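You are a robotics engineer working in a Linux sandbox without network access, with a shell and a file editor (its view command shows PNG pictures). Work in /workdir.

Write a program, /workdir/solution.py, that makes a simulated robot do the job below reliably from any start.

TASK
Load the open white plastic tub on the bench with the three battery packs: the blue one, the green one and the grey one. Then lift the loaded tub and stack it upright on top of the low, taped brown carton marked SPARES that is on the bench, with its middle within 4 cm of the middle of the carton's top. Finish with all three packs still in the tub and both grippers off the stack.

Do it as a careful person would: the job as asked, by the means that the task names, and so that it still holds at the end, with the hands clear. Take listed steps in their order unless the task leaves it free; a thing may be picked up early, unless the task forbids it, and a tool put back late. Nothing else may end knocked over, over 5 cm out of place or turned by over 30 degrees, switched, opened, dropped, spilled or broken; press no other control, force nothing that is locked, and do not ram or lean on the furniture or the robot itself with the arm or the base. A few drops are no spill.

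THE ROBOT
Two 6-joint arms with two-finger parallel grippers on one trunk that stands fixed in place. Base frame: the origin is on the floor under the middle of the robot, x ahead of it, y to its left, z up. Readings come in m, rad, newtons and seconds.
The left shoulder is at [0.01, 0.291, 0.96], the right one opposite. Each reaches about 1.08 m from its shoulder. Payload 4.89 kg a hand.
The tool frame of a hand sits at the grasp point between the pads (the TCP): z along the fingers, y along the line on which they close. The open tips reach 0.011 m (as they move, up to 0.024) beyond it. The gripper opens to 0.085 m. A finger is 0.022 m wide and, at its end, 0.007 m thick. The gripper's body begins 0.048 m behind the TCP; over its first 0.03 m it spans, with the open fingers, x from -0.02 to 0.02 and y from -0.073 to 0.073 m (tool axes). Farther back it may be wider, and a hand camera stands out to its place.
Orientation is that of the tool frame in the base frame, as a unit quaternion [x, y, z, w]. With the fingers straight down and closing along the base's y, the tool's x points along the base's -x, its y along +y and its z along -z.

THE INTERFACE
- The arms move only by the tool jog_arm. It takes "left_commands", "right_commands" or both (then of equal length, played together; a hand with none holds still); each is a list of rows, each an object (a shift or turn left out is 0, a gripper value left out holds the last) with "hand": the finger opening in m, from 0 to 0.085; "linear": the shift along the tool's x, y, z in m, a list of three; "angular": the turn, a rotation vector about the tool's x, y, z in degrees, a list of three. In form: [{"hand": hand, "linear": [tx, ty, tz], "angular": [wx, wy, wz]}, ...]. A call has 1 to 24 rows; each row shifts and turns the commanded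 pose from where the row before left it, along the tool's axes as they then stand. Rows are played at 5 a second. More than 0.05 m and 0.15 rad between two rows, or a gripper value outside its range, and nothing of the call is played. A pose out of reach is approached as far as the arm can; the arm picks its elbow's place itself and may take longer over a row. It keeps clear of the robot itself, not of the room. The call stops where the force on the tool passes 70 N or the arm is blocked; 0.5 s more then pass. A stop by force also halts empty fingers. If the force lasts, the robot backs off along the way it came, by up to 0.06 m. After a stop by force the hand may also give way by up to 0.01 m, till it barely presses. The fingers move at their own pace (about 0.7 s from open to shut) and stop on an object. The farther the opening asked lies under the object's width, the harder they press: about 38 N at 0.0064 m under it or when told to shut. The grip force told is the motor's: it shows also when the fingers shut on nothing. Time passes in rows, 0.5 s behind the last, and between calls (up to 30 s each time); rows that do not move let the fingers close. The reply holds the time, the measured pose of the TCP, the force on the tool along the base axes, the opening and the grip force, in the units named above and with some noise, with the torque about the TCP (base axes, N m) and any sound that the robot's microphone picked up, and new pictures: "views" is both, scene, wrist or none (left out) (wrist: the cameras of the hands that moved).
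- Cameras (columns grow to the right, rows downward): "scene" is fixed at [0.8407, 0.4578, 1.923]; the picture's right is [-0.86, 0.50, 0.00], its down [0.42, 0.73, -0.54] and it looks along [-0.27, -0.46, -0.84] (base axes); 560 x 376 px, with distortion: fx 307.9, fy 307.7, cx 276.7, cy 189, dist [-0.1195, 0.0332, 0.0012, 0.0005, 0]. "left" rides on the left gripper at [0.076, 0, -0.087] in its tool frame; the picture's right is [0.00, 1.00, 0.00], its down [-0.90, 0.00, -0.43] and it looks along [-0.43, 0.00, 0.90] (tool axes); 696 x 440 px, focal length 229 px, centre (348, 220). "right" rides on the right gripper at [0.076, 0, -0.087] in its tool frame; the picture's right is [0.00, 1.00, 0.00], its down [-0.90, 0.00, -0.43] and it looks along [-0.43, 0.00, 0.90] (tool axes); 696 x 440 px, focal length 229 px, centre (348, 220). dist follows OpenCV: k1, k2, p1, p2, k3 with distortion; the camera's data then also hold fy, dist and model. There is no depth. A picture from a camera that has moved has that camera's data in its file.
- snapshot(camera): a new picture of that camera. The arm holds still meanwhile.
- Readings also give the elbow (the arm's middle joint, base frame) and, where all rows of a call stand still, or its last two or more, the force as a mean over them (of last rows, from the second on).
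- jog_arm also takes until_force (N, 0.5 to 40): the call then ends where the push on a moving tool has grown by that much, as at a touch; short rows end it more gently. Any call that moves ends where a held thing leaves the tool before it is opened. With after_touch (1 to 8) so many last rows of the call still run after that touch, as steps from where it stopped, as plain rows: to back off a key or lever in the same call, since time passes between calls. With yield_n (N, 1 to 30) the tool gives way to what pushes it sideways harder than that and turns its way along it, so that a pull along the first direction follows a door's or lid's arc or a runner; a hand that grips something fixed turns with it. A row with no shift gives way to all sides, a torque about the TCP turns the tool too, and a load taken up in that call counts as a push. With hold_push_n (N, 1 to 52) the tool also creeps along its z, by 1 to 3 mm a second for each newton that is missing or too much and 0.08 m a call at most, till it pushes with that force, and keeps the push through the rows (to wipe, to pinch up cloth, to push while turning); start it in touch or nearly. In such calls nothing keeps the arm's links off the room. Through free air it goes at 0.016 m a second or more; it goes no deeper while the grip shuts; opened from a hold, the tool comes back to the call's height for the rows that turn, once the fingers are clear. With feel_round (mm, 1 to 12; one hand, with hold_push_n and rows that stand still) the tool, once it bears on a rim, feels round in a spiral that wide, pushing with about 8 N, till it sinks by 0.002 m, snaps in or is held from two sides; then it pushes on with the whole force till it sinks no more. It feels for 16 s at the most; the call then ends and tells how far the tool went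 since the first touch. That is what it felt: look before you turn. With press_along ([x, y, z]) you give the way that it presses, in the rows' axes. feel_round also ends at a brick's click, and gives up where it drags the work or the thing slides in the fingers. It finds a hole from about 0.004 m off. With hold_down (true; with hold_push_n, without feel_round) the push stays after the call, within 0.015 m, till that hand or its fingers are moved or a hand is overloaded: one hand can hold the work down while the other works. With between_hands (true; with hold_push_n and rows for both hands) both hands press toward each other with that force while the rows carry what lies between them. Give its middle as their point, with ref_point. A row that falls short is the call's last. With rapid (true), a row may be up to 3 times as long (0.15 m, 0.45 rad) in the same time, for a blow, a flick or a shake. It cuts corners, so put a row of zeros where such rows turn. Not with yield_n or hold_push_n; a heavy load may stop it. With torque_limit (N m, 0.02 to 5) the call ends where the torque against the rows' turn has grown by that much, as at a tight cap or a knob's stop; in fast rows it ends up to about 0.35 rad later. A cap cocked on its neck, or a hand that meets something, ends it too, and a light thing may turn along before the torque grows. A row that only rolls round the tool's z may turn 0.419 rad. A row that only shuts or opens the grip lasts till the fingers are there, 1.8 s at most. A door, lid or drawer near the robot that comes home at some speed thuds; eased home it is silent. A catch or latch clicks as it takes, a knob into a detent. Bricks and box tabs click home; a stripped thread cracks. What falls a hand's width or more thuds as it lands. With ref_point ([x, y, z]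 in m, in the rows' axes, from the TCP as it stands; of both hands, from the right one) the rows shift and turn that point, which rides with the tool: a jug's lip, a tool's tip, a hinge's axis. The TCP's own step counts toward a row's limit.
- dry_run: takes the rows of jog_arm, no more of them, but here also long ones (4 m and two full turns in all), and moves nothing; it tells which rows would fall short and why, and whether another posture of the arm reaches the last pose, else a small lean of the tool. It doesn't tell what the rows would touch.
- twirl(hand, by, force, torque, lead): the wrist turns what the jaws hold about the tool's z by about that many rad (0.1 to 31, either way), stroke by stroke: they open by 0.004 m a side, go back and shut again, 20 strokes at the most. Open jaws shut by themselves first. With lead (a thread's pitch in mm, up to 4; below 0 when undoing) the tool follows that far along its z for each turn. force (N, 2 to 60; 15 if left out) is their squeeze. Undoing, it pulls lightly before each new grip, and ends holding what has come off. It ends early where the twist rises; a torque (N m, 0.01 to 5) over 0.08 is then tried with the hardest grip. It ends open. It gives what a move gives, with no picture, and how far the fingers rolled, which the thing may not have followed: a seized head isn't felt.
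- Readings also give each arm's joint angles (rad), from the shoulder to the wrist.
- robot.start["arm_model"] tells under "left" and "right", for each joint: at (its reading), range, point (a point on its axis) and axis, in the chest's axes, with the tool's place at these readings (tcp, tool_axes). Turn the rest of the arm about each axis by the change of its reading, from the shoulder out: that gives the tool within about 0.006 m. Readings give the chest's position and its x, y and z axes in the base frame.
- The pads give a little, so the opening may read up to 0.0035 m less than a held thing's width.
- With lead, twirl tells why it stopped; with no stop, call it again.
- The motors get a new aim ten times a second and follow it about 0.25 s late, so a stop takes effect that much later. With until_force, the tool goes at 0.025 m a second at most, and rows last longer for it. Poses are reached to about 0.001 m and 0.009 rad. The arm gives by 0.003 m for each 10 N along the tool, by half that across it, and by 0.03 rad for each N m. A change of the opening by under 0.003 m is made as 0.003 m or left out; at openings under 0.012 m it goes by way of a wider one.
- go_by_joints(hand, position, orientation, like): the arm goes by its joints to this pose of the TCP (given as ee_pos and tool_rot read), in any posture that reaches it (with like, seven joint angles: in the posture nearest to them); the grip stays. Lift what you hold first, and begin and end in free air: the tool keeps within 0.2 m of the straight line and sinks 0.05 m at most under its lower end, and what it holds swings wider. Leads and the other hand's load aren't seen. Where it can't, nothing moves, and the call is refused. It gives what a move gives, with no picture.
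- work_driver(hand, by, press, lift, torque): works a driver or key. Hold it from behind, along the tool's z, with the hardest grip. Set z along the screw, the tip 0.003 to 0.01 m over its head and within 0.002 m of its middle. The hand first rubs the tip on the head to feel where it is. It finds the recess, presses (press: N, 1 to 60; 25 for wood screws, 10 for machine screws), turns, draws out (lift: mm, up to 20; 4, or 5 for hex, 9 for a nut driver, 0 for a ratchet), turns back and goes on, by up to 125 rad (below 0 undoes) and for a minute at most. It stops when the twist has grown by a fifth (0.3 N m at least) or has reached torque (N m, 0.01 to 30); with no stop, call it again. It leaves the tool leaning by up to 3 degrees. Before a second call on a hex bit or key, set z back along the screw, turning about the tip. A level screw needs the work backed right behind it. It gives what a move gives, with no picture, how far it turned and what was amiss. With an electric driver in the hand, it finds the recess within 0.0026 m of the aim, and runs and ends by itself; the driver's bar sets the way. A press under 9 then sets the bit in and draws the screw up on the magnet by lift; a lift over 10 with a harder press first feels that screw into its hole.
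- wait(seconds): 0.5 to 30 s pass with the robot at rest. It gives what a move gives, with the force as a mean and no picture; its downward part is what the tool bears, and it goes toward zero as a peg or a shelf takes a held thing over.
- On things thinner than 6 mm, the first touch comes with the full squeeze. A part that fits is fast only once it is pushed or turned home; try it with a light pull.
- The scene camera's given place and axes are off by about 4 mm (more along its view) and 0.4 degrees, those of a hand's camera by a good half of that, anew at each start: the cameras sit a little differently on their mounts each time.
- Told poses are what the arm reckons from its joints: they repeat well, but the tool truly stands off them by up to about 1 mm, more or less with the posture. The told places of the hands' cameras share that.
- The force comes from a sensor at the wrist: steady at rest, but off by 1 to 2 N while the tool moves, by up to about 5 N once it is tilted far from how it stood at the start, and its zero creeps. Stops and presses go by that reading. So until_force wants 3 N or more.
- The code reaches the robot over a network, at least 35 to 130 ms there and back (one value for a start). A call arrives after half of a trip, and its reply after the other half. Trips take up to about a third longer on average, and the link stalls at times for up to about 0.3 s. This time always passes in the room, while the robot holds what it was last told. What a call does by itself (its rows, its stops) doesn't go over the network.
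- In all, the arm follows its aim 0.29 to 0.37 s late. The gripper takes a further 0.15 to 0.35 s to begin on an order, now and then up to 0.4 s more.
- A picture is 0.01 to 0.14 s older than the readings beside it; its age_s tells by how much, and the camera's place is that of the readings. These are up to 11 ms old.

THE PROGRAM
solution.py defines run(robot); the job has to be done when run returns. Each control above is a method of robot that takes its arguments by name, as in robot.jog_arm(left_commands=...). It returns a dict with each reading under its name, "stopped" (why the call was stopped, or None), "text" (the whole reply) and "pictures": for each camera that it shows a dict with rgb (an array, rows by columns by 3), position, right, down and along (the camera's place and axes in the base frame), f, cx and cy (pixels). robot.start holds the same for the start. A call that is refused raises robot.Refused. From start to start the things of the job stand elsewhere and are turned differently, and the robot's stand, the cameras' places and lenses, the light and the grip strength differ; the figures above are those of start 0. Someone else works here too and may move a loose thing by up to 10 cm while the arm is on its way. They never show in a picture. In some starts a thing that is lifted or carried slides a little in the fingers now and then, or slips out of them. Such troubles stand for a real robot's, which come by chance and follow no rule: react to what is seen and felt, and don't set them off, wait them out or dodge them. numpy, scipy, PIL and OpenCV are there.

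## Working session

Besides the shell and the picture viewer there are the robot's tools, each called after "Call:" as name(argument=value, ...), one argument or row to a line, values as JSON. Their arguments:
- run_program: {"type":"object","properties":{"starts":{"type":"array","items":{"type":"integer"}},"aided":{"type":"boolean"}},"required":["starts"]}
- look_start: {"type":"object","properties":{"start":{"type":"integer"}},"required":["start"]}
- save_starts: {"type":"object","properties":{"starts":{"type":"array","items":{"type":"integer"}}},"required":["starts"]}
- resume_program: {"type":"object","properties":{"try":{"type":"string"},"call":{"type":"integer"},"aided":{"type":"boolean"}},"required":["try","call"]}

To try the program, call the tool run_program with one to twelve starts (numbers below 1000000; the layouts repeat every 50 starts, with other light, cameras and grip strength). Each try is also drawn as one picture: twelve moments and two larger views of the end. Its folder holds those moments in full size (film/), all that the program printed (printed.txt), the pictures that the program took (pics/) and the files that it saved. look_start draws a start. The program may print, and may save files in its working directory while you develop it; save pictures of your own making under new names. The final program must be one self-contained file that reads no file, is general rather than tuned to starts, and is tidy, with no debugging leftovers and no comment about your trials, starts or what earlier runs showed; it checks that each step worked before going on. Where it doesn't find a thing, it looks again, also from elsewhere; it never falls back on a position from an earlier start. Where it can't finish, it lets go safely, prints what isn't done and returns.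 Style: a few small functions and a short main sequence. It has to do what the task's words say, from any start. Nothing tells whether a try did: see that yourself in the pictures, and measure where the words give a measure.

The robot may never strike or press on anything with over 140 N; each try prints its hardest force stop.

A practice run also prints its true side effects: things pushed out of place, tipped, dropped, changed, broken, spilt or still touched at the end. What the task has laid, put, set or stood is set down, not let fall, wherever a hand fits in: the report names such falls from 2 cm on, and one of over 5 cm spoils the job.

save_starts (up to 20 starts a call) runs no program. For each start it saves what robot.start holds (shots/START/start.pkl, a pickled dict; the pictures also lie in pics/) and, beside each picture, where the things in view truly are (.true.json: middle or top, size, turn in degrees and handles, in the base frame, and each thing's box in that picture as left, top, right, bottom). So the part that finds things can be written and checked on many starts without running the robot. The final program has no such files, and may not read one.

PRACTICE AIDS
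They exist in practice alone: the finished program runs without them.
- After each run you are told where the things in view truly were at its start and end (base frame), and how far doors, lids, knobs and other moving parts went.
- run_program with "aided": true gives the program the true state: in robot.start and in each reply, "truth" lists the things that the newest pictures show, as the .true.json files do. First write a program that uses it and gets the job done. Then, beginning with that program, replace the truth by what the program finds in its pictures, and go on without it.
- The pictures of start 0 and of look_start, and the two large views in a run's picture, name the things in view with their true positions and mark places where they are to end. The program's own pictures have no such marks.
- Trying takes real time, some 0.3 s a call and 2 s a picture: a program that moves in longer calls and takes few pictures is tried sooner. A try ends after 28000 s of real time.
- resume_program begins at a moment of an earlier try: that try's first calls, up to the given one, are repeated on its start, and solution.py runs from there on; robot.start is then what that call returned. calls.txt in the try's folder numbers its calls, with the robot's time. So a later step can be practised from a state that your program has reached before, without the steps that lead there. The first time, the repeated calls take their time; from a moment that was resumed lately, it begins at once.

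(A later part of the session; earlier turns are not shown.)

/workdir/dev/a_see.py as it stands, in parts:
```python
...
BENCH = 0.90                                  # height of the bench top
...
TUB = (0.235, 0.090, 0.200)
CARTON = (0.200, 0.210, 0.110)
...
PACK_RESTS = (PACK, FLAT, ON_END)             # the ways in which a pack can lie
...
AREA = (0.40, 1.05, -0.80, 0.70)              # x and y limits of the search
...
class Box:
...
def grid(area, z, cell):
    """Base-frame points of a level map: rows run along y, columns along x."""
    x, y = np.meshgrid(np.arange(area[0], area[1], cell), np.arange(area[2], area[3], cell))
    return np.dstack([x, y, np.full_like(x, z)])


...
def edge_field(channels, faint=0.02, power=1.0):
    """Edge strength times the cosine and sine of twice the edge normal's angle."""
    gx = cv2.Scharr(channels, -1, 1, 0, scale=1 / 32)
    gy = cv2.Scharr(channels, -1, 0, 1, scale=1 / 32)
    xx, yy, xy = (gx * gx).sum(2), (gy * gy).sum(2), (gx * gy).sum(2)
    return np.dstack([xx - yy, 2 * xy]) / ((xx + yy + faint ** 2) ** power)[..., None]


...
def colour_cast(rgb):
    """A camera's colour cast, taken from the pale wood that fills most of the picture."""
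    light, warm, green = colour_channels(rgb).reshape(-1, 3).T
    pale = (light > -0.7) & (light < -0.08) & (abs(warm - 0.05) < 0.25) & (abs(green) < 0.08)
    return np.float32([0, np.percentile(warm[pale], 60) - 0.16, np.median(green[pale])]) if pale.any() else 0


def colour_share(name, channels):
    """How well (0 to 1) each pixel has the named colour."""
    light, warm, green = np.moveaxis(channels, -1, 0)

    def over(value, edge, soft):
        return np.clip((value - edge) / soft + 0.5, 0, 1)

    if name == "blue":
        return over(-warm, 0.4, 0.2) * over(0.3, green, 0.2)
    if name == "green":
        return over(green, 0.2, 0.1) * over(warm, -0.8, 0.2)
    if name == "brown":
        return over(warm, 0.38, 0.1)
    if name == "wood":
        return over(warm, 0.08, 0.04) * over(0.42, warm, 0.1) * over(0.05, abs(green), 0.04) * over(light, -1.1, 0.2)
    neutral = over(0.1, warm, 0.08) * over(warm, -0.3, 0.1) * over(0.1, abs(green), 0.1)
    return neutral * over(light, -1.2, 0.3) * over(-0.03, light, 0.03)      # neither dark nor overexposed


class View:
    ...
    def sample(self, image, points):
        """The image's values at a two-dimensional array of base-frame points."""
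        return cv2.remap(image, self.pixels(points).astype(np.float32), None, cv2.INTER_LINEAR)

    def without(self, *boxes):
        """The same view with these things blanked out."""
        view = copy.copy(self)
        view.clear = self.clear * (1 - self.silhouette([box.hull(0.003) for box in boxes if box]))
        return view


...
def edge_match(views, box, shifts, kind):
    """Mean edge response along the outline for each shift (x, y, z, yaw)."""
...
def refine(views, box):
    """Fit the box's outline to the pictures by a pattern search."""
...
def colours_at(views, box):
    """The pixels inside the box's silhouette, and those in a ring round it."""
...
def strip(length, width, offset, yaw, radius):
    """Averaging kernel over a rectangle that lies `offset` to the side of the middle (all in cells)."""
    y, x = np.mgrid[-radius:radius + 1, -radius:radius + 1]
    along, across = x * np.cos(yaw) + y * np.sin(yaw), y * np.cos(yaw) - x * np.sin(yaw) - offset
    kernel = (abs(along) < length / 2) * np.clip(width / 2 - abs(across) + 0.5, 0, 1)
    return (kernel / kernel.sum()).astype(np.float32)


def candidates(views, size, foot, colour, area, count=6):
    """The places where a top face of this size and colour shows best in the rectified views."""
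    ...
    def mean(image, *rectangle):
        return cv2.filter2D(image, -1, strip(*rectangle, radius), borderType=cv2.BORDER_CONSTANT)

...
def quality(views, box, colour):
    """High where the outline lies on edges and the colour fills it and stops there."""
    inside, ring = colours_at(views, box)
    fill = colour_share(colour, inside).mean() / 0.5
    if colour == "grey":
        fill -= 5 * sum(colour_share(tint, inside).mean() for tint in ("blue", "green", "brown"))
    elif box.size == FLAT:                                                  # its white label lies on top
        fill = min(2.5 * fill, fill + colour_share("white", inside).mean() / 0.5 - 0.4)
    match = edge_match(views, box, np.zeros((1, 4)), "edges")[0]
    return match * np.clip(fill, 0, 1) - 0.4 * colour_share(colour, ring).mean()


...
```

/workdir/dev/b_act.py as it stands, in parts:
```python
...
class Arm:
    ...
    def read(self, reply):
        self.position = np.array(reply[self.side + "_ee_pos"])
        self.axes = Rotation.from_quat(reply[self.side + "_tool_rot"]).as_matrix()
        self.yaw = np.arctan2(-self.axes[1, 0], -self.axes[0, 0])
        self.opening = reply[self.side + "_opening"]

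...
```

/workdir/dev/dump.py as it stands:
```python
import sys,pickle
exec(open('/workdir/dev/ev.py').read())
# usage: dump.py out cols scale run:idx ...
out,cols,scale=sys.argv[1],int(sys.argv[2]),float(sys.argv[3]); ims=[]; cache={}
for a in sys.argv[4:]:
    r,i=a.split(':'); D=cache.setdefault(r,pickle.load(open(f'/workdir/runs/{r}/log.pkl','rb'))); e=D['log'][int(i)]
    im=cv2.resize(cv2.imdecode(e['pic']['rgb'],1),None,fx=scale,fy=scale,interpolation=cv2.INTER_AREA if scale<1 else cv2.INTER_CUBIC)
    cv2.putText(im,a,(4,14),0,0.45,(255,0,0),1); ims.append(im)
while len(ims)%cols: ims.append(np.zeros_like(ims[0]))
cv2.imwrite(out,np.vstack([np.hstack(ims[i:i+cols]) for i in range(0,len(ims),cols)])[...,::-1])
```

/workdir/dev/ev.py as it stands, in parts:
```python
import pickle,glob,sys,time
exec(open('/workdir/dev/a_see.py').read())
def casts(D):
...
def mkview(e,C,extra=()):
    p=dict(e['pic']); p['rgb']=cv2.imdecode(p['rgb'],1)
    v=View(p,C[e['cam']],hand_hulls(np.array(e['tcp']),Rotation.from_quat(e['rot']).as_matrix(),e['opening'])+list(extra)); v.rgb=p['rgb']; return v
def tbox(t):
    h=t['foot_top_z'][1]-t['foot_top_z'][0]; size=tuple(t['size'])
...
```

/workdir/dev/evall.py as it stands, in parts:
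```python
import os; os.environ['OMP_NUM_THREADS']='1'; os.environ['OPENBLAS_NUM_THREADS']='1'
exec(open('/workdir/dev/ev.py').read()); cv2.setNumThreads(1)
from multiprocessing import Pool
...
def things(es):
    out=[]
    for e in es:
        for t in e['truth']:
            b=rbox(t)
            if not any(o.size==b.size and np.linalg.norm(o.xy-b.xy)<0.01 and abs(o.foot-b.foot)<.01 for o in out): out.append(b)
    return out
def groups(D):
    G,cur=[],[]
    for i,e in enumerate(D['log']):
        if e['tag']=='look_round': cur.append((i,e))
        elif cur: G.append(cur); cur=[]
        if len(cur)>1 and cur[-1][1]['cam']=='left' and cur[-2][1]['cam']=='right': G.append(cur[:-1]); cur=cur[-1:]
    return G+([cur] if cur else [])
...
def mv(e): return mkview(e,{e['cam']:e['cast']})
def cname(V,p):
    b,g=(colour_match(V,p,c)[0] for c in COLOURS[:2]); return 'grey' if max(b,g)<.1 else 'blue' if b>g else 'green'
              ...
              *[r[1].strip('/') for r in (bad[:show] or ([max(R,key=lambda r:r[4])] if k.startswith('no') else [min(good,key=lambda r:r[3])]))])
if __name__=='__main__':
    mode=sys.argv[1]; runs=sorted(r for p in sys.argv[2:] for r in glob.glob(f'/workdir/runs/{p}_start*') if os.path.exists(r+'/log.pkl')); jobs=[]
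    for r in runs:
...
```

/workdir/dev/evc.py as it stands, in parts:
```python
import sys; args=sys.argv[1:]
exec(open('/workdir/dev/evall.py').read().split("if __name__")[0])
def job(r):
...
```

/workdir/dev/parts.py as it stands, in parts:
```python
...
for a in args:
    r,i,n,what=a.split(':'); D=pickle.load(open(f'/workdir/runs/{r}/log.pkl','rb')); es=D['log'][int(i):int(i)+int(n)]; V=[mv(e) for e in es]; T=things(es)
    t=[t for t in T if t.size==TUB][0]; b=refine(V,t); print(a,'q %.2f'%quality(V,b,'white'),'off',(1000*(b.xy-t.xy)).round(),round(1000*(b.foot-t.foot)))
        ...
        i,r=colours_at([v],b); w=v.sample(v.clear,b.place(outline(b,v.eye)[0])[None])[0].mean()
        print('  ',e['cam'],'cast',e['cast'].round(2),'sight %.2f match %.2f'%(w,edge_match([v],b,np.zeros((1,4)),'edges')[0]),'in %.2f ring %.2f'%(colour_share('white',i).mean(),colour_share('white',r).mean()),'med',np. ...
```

View /tmp/m.png

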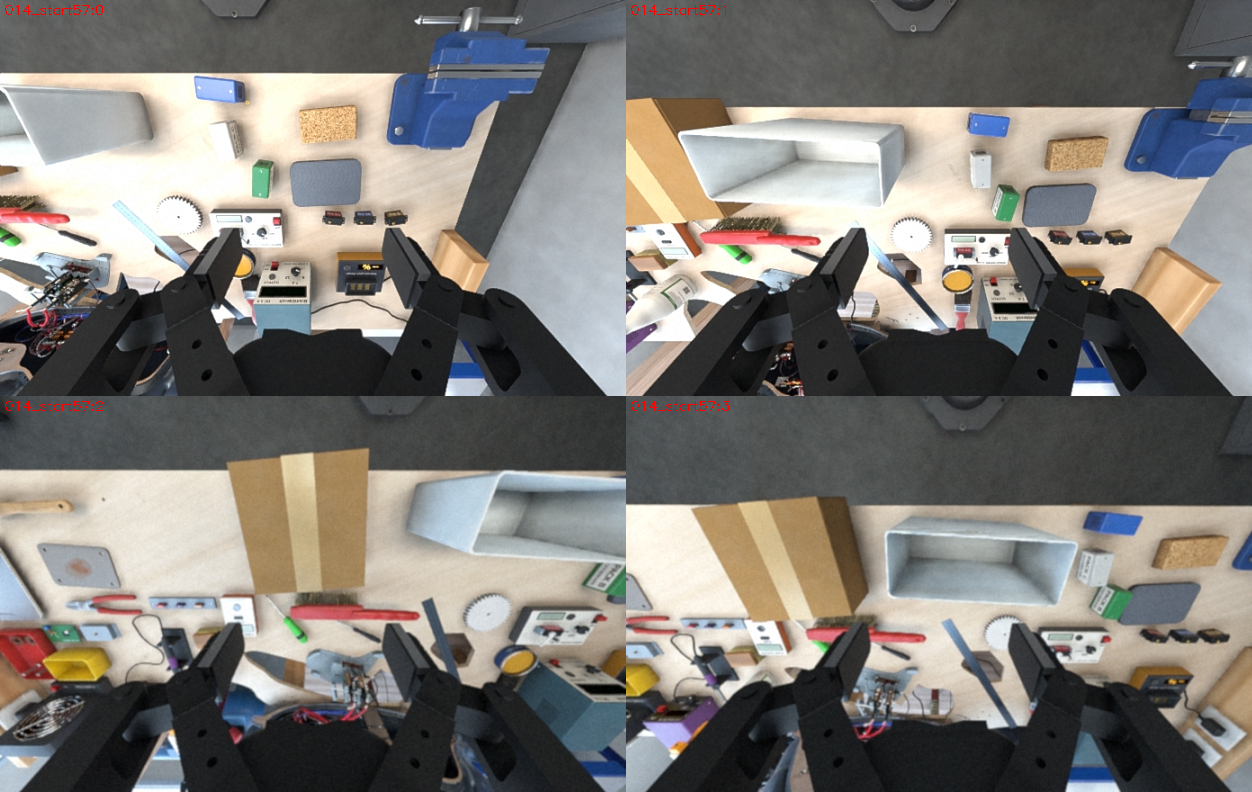

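```bash
cd /workdir; grep -n "look .*reach_pack" runs/014_start57/dev.txt | tail -1 | cut -c1-80; cat > dev/parts2.py <<'E'
import sys; args=sys.argv[1:]
exec(open('/workdir/dev/evall.py').read().split("if __name__")[0])
for a in args:
    r,i,n=a.split(':'); D=pickle.load(open(f'/workdir/runs/{r}/log.pkl','rb')); es=D['log'][int(i):int(i)+int(n)]; T=things(es); V=[mv(e).without(*[t for t in T if t.size in(TUB,CARTON)]) for e in es]
    t=[t for t in T if t.size in PACK_RESTS and abs(t.foot-BENCH)<.003 and cname(V,t)=='grey'][0]; b=refine(V,t); print(a,'q %.2f'%quality(V,b,'grey'),'off',(1000*(b.xy-t.xy)).round(),round(1000*(b.foot-t.foot)),'cand',[round(1000*np.linalg.norm(c.xy-t.xy)) for c in candidates(V,t.size,BENCH,'grey',AREA,12)])
    for v,e in zip(V,es):
        i,r=colours_at([v],b)
        if len(i)>1: print('  ',e['cam'],'match %.2f'%(edge_match([v],b,np.zeros((1,4)),'edges')[0]),'in %.2f ring %.2f'%(colour_share('white',i).mean(),colour_share('white',r).mean()),'med',np.median(i,0).round(2),'ring',np.median(r,0).round(2),len(i))
E
python3 dev/parts2.py 014_start57:0:4 014_start57:10:4
```

```text
179: 462.4 look 50 reach_pack left [0.6696 0.2098 1.1603] yaw 5.5 0.0518
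014_start57:0:4 q 0.72 off [ 0. -1.] -3 cand [88, 158, 206, 4, 188, 195, 212, 651, 218, 174, 168, 634]
   left match 0.64 in 0.05 ring 0.00 med [-0.01  0.07 -0.  ] ring [-0.01  0.15  0.01] 1299
   left match 0.80 in 0.80 ring 0.02 med [-0.15  0.03  0.  ] ring [-0.39  0.21  0.01] 919
   right match 0.77 in 0.88 ring 0.09 med [-0.25  0.02 -0.  ] ring [-0.37  0.23  0.  ] 1380
014_start57:10:4 q 0.70 off [-0. -2.] -3 cand [161, 206, 197, 212, 188, 174, 218, 922, 637, 168, 192, 621]
   left match 0.59 in 0.04 ring 0.00 med [-0.01  0.06 -0.  ] ring [-0.01  0.12  0.01] 1269
   left match 0.82 in 0.80 ring 0.00 med [-0.16  0.03  0.  ] ring [-0.27  0.22  0.01] 908
   right match 0.69 in 0.86 ring 0.00 med [-0.16  0.02 -0.  ] ring [-0.18  0.22  0.  ] 1347
```

```bash
cd /workdir; python3 dev/parts2.py 014_start57:50:1; sed -n 180p runs/014_start57/dev.txt; python3 dev/dump.py /tmp/m.png 1 1 014_start57:50
```

```text
014_start57:50:1 q 0.09 off [-2. -1.] 1 cand [349, 240, 231, 145, 230, 209, 219, 471, 151, 600, 189, 493]
   left match 0.76 in 0.06 ring 0.00 med [-0.    0.06 -0.  ] ring [-0.01  0.15  0.01] 1467
       find confirm grey 0.19 other 0.19 (0.5208 0.0835 f0.8962 y-1.6 h0.055)
```

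View /tmp/m.png

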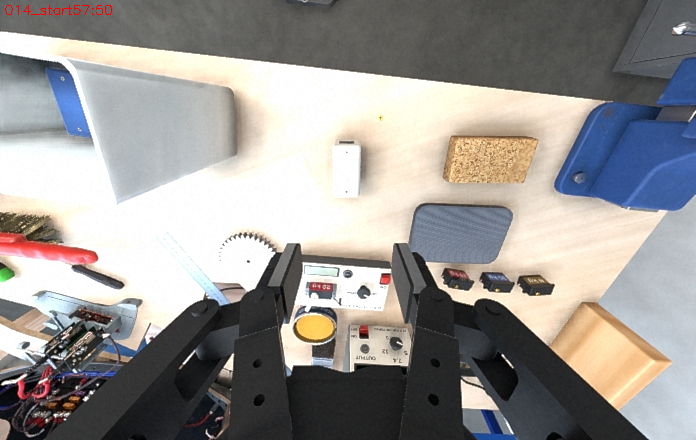

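```bash
cd /workdir; python3 - <<'E'
def rep(a,b):
    global s
    assert s.count(a)==1,(s.count(a),a); s=s.replace(a,b)
p='/workdir/dev/a_see.py'; s=open(p).read()
rep('''def colour_share(name, channels):
    """How well (0 to 1) each pixel has the named colour."""
''','''def colour_share(name, channels, glare=1):
    """How well (0 to 1) each pixel has the named colour. Overexposed ones count as `glare` for white and grey."""
''')
rep('''    return neutral * over(light, -1.2, 0.3) * over(-0.03, light, 0.03)      # neither dark nor overexposed
''','''    return np.where(light > -0.025, np.float32(glare), neutral * over(light, -1.2, 0.3))
''')
rep("0.4 * colour_share(colour, ring).mean()","0.4 * colour_share(colour, ring, glare=0).mean()")
open(p,'w').write(s)
p='/workdir/dev/ev.py'; s=open(p).read()
rep("p['rgb']=cv2.imdecode(p['rgb'],1)\n","p['rgb']=cv2.imdecode(p['rgb'],1)\n    if GAIN: p['rgb']=np.clip(p['rgb']*(GAIN/min(np.percentile(p['rgb'][...,1],85),250)),0,255).astype(np.uint8); C={e['cam']:colour_cast(p['rgb'])} if RECAST else C\n")
s=s.replace("import pickle,glob,sys,time","import pickle,glob,sys,time,os\nGAIN=float(os.environ.get('GAIN',0)); RECAST=os.environ.get('RECAST')")
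open(p,'w').write(s)
E
cat > dev/evcand.py <<'E'
import sys; args=sys.argv[1:]
exec(open('/workdir/dev/evall.py').read().split("if __name__")[0])
def variants(views,t):
    size,cell=t.size,.0025; points=grid(AREA,BENCH+size[2],cell); E={f:0. for f in(.06,.03)}; tint=ring=0.; weight=.3
    for view in views:
        clear=cv2.erode(view.sample(view.clear,points),np.ones((3,3))); ch=view.sample(view.channels,points)
        for f in E: E[f]=E[f]+edge_field(ch,faint=f)*clear[...,None]
        tint=tint+colour_share('grey',ch)*clear; ring=ring+colour_share('grey',ch,0)*clear; weight=weight+clear
    tint,ring=tint/weight,ring/weight; L,W=size[0]/cell,size[1]/cell; radius=int(np.hypot(L,W)/2)+2
    mean=lambda im,*r,R=radius:cv2.filter2D(im,-1,strip(*r,R),borderType=cv2.BORDER_CONSTANT)
    B={}
    for yaw in np.linspace(0,np.pi,radius+6,endpoint=False):
        T=mean(tint,L,W,0,yaw); A=(L+10)*(W+10); S=(mean(ring,L+10,W+10,0,yaw,R=radius+7)*A-mean(ring,L,W,0,yaw)*L*W)/(A-L*W)
        for f in E:
            ends=(E[f]/weight[...,None])@np.float32([np.cos(2*yaw),np.sin(2*yaw)])
            sd=[mean(-ends,L-3,2,s*W/2,yaw) for s in(-1,1)]+[mean(ends,W-3,2,s*L/2,yaw+np.pi/2) for s in(-1,1)]; m,n=np.mean(sd,0),np.min(sd,0)
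            for k,v in {'now':m+.5*n+T,'min1':m+n+T,'sur.5':m+.5*n+T-.5*S,'sur1':m+.5*n+T-S,'prod':(m+n)*np.minimum(1,2*T),'prod-s':(m+n)*np.minimum(1,2*T)-.3*S,'half':m+n+.6*(T-S)}.items(): B[k,f]=np.maximum(B.get((k,f),-9),v)
    out={}
    for k,b in B.items():
        P=np.argwhere(b==cv2.dilate(b,np.ones((7,7)))); P=P[np.argsort(-b[tuple(P.T)])[:40]]; d=np.linalg.norm(points[tuple(P.T)][:,:2]-t.xy,axis=1); out[k]=int(np.argmax(d<.008)) if (d<.008).any() else 40
    return out
def job(r):
    D=pickle.load(open(r+'/log.pkl','rb')); es=[e for _,e in groups(D)[0]]; T=things(es); V=[mv(e).without(*[t for t in T if t.size in(TUB,CARTON)]) for e in es]
    P=[t for t in T if t.size in PACK_RESTS]; t=[t for t in P if cname(V,t)=='grey']
    return variants([v.without(*[p for p in P if p is not t[0]]) for v in V],t[0]) if len(t)==1 else None
runs=sorted(r for p in args for r in glob.glob(f'/workdir/runs/{p}_start*') if os.path.exists(r+'/log.pkl'))
R=[r for r in Pool().map(job,runs,1) if r]; print(len(R))
for k in R[0]: print(k,sorted([r[k] for r in R if r[k]>0])[::-1][:14])
E
time python3 dev/evcand.py 008 009 010 013 014; GAIN=255 python3 dev/evcand.py 009 010 013 014
```

```text
60
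('now', 0.06) []
('min1', 0.06) []
('sur.5', 0.06) []
('sur1', 0.06) []
('prod', 0.06) [2, 1]
('prod-s', 0.06) [1]
('half', 0.06) [2]
('now', 0.03) []
('min1', 0.03) []
('sur.5', 0.03) []
('sur1', 0.03) []
('prod', 0.03) []
('prod-s', 0.03) []
('half', 0.03) []
48
('now', 0.06) [40, 40, 13, 4, 2, 2, 1, 1]
('min1', 0.06) [40, 40, 17, 5, 5, 5, 3, 1, 1, 1, 1, 1, 1]
('sur.5', 0.06) [40, 3]
('sur1', 0.06) [13, 1, 1, 1, 1]
('prod', 0.06) [40, 40, 40, 40, 40, 40, 31, 18, 14, 8, 7, 6, 6, 5]
('prod-s', 0.06) [40, 40, 37, 35, 34, 31, 20, 19, 11, 4, 4, 4, 4, 3]
('half', 0.06) [40, 8, 6, 5, 4, 3, 2, 1, 1, 1, 1]
('now', 0.03) [40, 4, 1, 1]
('min1', 0.03) [40, 40, 7, 6, 4, 4]
('sur.5', 0.03) [40, 3]
('sur1', 0.03) [40, 2, 1]
('prod', 0.03) [40, 40, 40, 40, 40, 22, 12, 8, 5, 4, 2, 1, 1, 1]
('prod-s', 0.03) [40, 28, 26, 24, 22, 10, 9, 9, 3, 2, 1, 1, 1, 1]
('half', 0.03) [40, 40, 5, 4, 2, 2, 2, 1, 1, 1, 1]
real	1m2.491s
user	2m1.276s
sys	0m1.413s
```

```bash
cd /workdir/dev; cat mk.sh; cat a_see.py
```

```text
cd /workdir; if [ "$1" = final ]; then cat dev/a_see.py dev/b_act.py > solution.py; else (cat dev/a_see.py dev/b_act.py; echo; echo "_TRACED = [n for n in ('survey','load_pack','move_tub','shift_plan','right_tub') if n in globals()]"; cat dev/z_log.py) > solution.py; fi; python3 -c "import ast;ast.parse(open('solution.py').read())"
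import copy
import itertools
from contextlib import contextmanager, suppress
from dataclasses import dataclass, field, replace

import cv2
import numpy as np
from scipy.spatial.transform import Rotation

BENCH = 0.90                                  # height of the bench top
PACK = (0.070, 0.036, 0.055)                  # length, width, height
TUB = (0.235, 0.090, 0.200)
CARTON = (0.200, 0.210, 0.110)
WALL = 0.003                                  # thickness of the tub's walls and floor
FLAT, ON_END = (0.070, 0.055, 0.036), (0.055, 0.036, 0.070)
PACK_RESTS = (PACK, FLAT, ON_END)             # the ways in which a pack can lie
ROUNDING = 0.0007                             # how far a pack's round edges draw its outline in
COLOURS = ("blue", "green", "grey")
AREA = (0.40, 1.05, -0.80, 0.70)              # x and y limits of the search
BLACK = np.float32([-3.5, 0, 0])              # in the channels of colour_channels
CELL = 0.004                                  # grid of the top-down maps


# ---------------------------------------------------------------- geometry

def turned(yaw):
    cos, sin = np.cos(yaw), np.sin(yaw)
    return np.array([[cos, -sin, 0], [sin, cos, 0], [0, 0, 1]])


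def wrap(angle, period=2 * np.pi):
    return (angle + period / 2) % period - period / 2


def lattice(*axes):
    return np.array(list(itertools.product(*axes)), float)


@dataclass(frozen=True)
class Box:
    """An upright cuboid; yaw is the direction of its first side."""
    x: float
    y: float
    foot: float
    yaw: float
    size: tuple

    @property
    def xy(self):
        return np.array([self.x, self.y])

    @property
    def along(self):
        return turned(self.yaw)[:2, 0]

    @property
    def across(self):
        return turned(self.yaw)[:2, 1]

    @property
    def top(self):
        return self.foot + self.size[2]

    def place(self, points):
        """Points given from the middle of the foot, in the base frame."""
        return np.asarray(points) @ turned(self.yaw).T + (self.x, self.y, self.foot)

    def hull(self, grow=0.0):
        length, width, height = self.size
        sides = np.array([-1, 1])
        return self.place(lattice(sides * (length / 2 + grow), sides * (width / 2 + grow),
                                  np.linspace(0, height + grow, 8)))

    def gap(self, points):
        """Level distance of points from the footprint, below zero inside it."""
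        local = (np.asarray(points)[..., :2] - self.xy) @ turned(self.yaw)[:2, :2]
        out = np.abs(local) - np.array(self.size[:2]) / 2
        return np.linalg.norm(np.maximum(out, 0), axis=-1) + np.minimum(out.max(-1), 0)


def grid(area, z, cell):
    """Base-frame points of a level map: rows run along y, columns along x."""
    x, y = np.meshgrid(np.arange(area[0], area[1], cell), np.arange(area[2], area[3], cell))
    return np.dstack([x, y, np.full_like(x, z)])


def around(thing, radius):
    return thing.x - radius, thing.x + radius, thing.y - radius, thing.y + radius


# ---------------------------------------------------------------- seeing

def edge_field(channels, faint=0.02, power=1.0):
    """Edge strength times the cosine and sine of twice the edge normal's angle."""
    gx = cv2.Scharr(channels, -1, 1, 0, scale=1 / 32)
    gy = cv2.Scharr(channels, -1, 0, 1, scale=1 / 32)
    xx, yy, xy = (gx * gx).sum(2), (gy * gy).sum(2), (gx * gy).sum(2)
    return np.dstack([xx - yy, 2 * xy]) / ((xx + yy + faint ** 2) ** power)[..., None]


def colour_channels(rgb):
    """Log brightness, warmth (red against blue) and greenness."""
    red, green, blue = np.moveaxis(np.log((rgb.astype(np.float32) + 8) / 263), 2, 0)
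    return cv2.GaussianBlur(np.dstack([green, red - blue, green - (red + blue) / 2]), (0, 0), 0.8)


def colour_cast(rgb):
    """A camera's colour cast, taken from the pale wood that fills most of the picture."""
    light, warm, green = colour_channels(rgb).reshape(-1, 3).T
    pale = (light > -0.7) & (light < -0.08) & (abs(warm - 0.05) < 0.25) & (abs(green) < 0.08)
    return np.float32([0, np.percentile(warm[pale], 60) - 0.16, np.median(green[pale])]) if pale.any() else 0


def colour_share(name, channels, glare=1):
    """How well (0 to 1) each pixel has the named colour. Overexposed ones count as `glare` for white and grey."""
    light, warm, green = np.moveaxis(channels, -1, 0)

    def over(value, edge, soft):
        return np.clip((value - edge) / soft + 0.5, 0, 1)

    if name == "blue":
        return over(-warm, 0.4, 0.2) * over(0.3, green, 0.2)
    if name == "green":
        return over(green, 0.2, 0.1) * over(warm, -0.8, 0.2)
    if name == "brown":
        return over(warm, 0.38, 0.1)
    if name == "wood":
        return over(warm, 0.08, 0.04) * over(0.42, warm, 0.1) * over(0.05, abs(green), 0.04) * over(light, -1.1, 0.2)
    neutral = over(0.1, warm, 0.08) * over(warm, -0.3, 0.1) * over(0.1, abs(green), 0.1)
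    return np.where(light > -0.025, np.float32(glare), neutral * over(light, -1.2, 0.3))


class View:
    """A hand camera's picture, with the parts that the hand covers left out."""

    def __init__(self, picture, cast, covered):
        self.eye = np.array(picture["position"])
        self.axes = np.array([picture["right"], picture["down"], picture["along"]])
        self.focal, self.centre = picture["f"], np.array([picture["cx"], picture["cy"]]) - 0.5
        self.channels = colour_channels(picture["rgb"]) - cast
        self.edges = edge_field(self.channels)
        self.crests = edge_field(self.channels, power=0.6)
        self.clear = 1 - self.silhouette(covered)

    def pixels(self, points):
        seen = (points - self.eye) @ self.axes.T
        return self.focal * seen[..., :2] / np.maximum(seen[..., 2:], 0.004) + self.centre

    def silhouette(self, hulls):
        mask = np.zeros(self.channels.shape[:2], np.float32)
        for hull in hulls:
            cv2.fillConvexPoly(mask, cv2.convexHull(self.pixels(hull).round().astype(np.int32)), 1.0)
        return mask

    def sample(self, image, points):
        """The image's values at a two-dimensional array of base-frame points."""
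        return cv2.remap(image, self.pixels(points).astype(np.float32), None, cv2.INTER_LINEAR)

    def without(self, *boxes):
        """The same view with these things blanked out."""
        view = copy.copy(self)
        view.clear = self.clear * (1 - self.silhouette([box.hull(0.003) for box in boxes if box]))
        return view


def outline(box, eye):
    """Points and directions (in the box's own frame) along the edges that face the eye."""
    local_eye = turned(box.yaw).T @ (eye - (box.x, box.y, box.foot + box.size[2] / 2))
    half = np.array(box.size) / 2 - (ROUNDING if box.size in PACK_RESTS else 0)
    points, directions = [], []
    for axis, first, second in itertools.product(range(3), (-1, 1), (-1, 1)):
        across = [k for k in range(3) if k != axis]
        signs = np.array([first, second])
        facing = local_eye[across] * signs - half[across]
        on_top = axis < 2 and second == 1
        if on_top or (facing.max() > 0.01 and facing.min() < 0):
            steps = np.linspace(-1, 1, 12 if on_top else 4) * (half[axis] - 0.007)
            for inset in (0, WALL) if on_top and box.size == TUB else (0,):
                edge = np.zeros((len(steps), 3))
                edge[:, axis], edge[:, across] = steps, signs * (half[across] - (inset, 0))
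                points.append(edge + (0, 0, box.size[2] / 2))
                directions.append(np.tile(np.eye(3)[axis], (len(steps), 1)))
    return np.vstack(points), np.vstack(directions)


def edge_match(views, box, shifts, kind):
    """Mean edge response along the outline for each shift (x, y, z, yaw)."""
    total, count = 0.0, 1e-6
    turns = Rotation.from_euler("z", box.yaw + shifts[:, 3:]).as_matrix()
    for view in views:
        local, directions = outline(box, view.eye)
        points = box.place(local)
        weight = view.sample(view.clear, points[None])[0]
        along = view.pixels(box.place(local + 0.001 * directions)) - view.pixels(points)
        angle = 2 * np.arctan2(along[:, 1], along[:, 0])
        normal = -np.stack([np.cos(angle), np.sin(angle)], 1) * weight[:, None]
        moved = local @ turns.transpose(0, 2, 1) + (shifts[:, None, :3] + (box.x, box.y, box.foot))
        total = total + (view.sample(getattr(view, kind), moved) * normal).sum((1, 2))
        count += weight.sum()
    return total / count


def refine(views, box):
    """Fit the box's outline to the pictures by a pattern search."""
    pattern = lattice(*[(0, -1, 1)] * 4) * (1, 1, 1.5, 2 / box.size[0])
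    for step in np.repeat((0.002, 0.001, 0.0005, 0.00025), 3):
        dx, dy, dz, dyaw = pattern[np.argmax(edge_match(views, box, pattern * step, "crests"))] * step
        box = Box(box.x + dx, box.y + dy, box.foot + dz, box.yaw + dyaw, box.size)
    return box


def colours_at(views, box):
    """The pixels inside the box's silhouette, and those in a ring round it."""
    inside, ring = [BLACK], [BLACK]
    for view in views:
        core, near, far = (view.silhouette([box.hull(grow)]) * view.clear > 0 for grow in (-0.002, 0.004, 0.012))
        inside.append(view.channels[core])
        ring.append(view.channels[far & ~near])
    return np.vstack(inside), np.vstack(ring)


def strip(length, width, offset, yaw, radius):
    """Averaging kernel over a rectangle that lies `offset` to the side of the middle (all in cells)."""
    y, x = np.mgrid[-radius:radius + 1, -radius:radius + 1]
    along, across = x * np.cos(yaw) + y * np.sin(yaw), y * np.cos(yaw) - x * np.sin(yaw) - offset
    kernel = (abs(along) < length / 2) * np.clip(width / 2 - abs(across) + 0.5, 0, 1)
    return (kernel / kernel.sum()).astype(np.float32)


def candidates(views, size, foot, colour, area, count=6):
    """The places where a top face of this size and colour shows best in the rectified views."""
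    cell = 0.0025 if size in PACK_RESTS else CELL
    points = grid(area, foot + size[2], cell)
    edges, tint, weight = 0.0, 0.0, 0.3
    for view in views:
        clear = cv2.erode(view.sample(view.clear, points), np.ones((3, 3)))
        channels = view.sample(view.channels, points)
        edges = edges + edge_field(channels, faint=0.06) * clear[..., None]
        tint, weight = tint + colour_share(colour, channels) * clear, weight + clear
    edges, tint = edges / weight[..., None], tint / weight
    length, width = size[0] / cell, size[1] / cell
    radius = int(np.hypot(length, width) / 2) + 2

    def mean(image, *rectangle):
        return cv2.filter2D(image, -1, strip(*rectangle, radius), borderType=cv2.BORDER_CONSTANT)

    best, best_yaw = np.full(tint.shape, -9.0), np.zeros(tint.shape)
    for yaw in np.linspace(0, np.pi, radius + 6, endpoint=False):
        ends = edges @ np.float32([np.cos(2 * yaw), np.sin(2 * yaw)])
        sides = [mean(-ends, length - 3, 2, side * width / 2, yaw) for side in (-1, 1)]
        sides += [mean(ends, width - 3, 2, side * length / 2, yaw + np.pi / 2) for side in (-1, 1)]
        score = np.mean(sides, 0) + 0.5 * np.min(sides, 0) + mean(tint, length, width, 0, yaw)
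        best_yaw[score > best] = yaw
        best = np.maximum(best, score)
    peaks = np.argwhere(best == cv2.dilate(best, np.ones((7, 7))))
    peaks = peaks[np.argsort(-best[tuple(peaks.T)])[:count]]
    return [Box(*points[row, col, :2], foot, best_yaw[row, col], size) for row, col in peaks]


def quality(views, box, colour):
    """High where the outline lies on edges and the colour fills it and stops there."""
    inside, ring = colours_at(views, box)
    fill = colour_share(colour, inside).mean() / 0.5
    if colour == "grey":
        fill -= 5 * sum(colour_share(tint, inside).mean() for tint in ("blue", "green", "brown"))
    elif box.size == FLAT:                                                  # its white label lies on top
        fill = min(2.5 * fill, fill + colour_share("white", inside).mean() / 0.5 - 0.4)
    match = edge_match(views, box, np.zeros((1, 4)), "edges")[0]
    return match * np.clip(fill, 0, 1) - 0.4 * colour_share(colour, ring, glare=0).mean()


def ranked(views, colour, sizes, feet, area, guess=None):
    """Fitted boxes with their quality, the best first. The one at the expected place is favoured."""
    fits = [refine(views, box) for size, foot in itertools.product(sizes, feet)
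            for box in candidates(views, size, foot, colour, area)]
    scored = [(quality(views, box, colour), box) for box in fits]
    if guess:
        box = refine(views, guess)
        scored.append((quality(views, box, colour) + 0.1, box))
    return sorted(scored, key=lambda fit: -fit[0])


def find(views, colour, sizes, least, feet=(BENCH,), area=AREA, guess=None, possible=bool):
    """The best possible box of these sizes and foot heights, or None if its quality is under `least`."""
    for score, box in ranked(views, colour, sizes, feet, area, guess):
        if score >= least and possible(box):
            return replace(box, foot=min(feet, key=lambda foot: abs(foot - box.foot)),
                           yaw=guess.yaw + wrap(box.yaw - guess.yaw, np.pi) if guess else box.yaw)
    return None


def bare_bench(views):
    """Map over AREA of where some view shows bare wood at the bench's height."""
    points = grid(AREA, BENCH, CELL)
    wood = [colour_share("wood", view.sample(view.channels, points)) * view.sample(view.clear, points)
            for view in views]
    return cv2.medianBlur((np.max(wood, 0) > 0.5).astype(np.uint8), 5) > 0


def hand_hulls(position, axes, opening):
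    """Convex pieces that enclose the fingers and the front of the gripper's body."""
    half, tip = opening / 2, 0.025 - 1.8 * opening ** 2
    pieces = [lattice((-0.018, 0.018), (-0.04, 0.04), (-0.048, -0.085))]
    for side in (-1, 1):
        pad = lattice((-0.013, 0.013), (half - 0.002, half + 0.015), (tip - 0.045, tip + 0.002))
        links = np.vstack([lattice((-0.015, 0.015), (half - 0.002, half + 0.035), (tip - 0.042,)),
                           lattice((-0.021, 0.021), (0.008, 0.072), (-0.075,))])
        pieces += [pad * (1, side, 1), links * (1, side, 1)]
    return [piece @ axes.T + position for piece in pieces]
```

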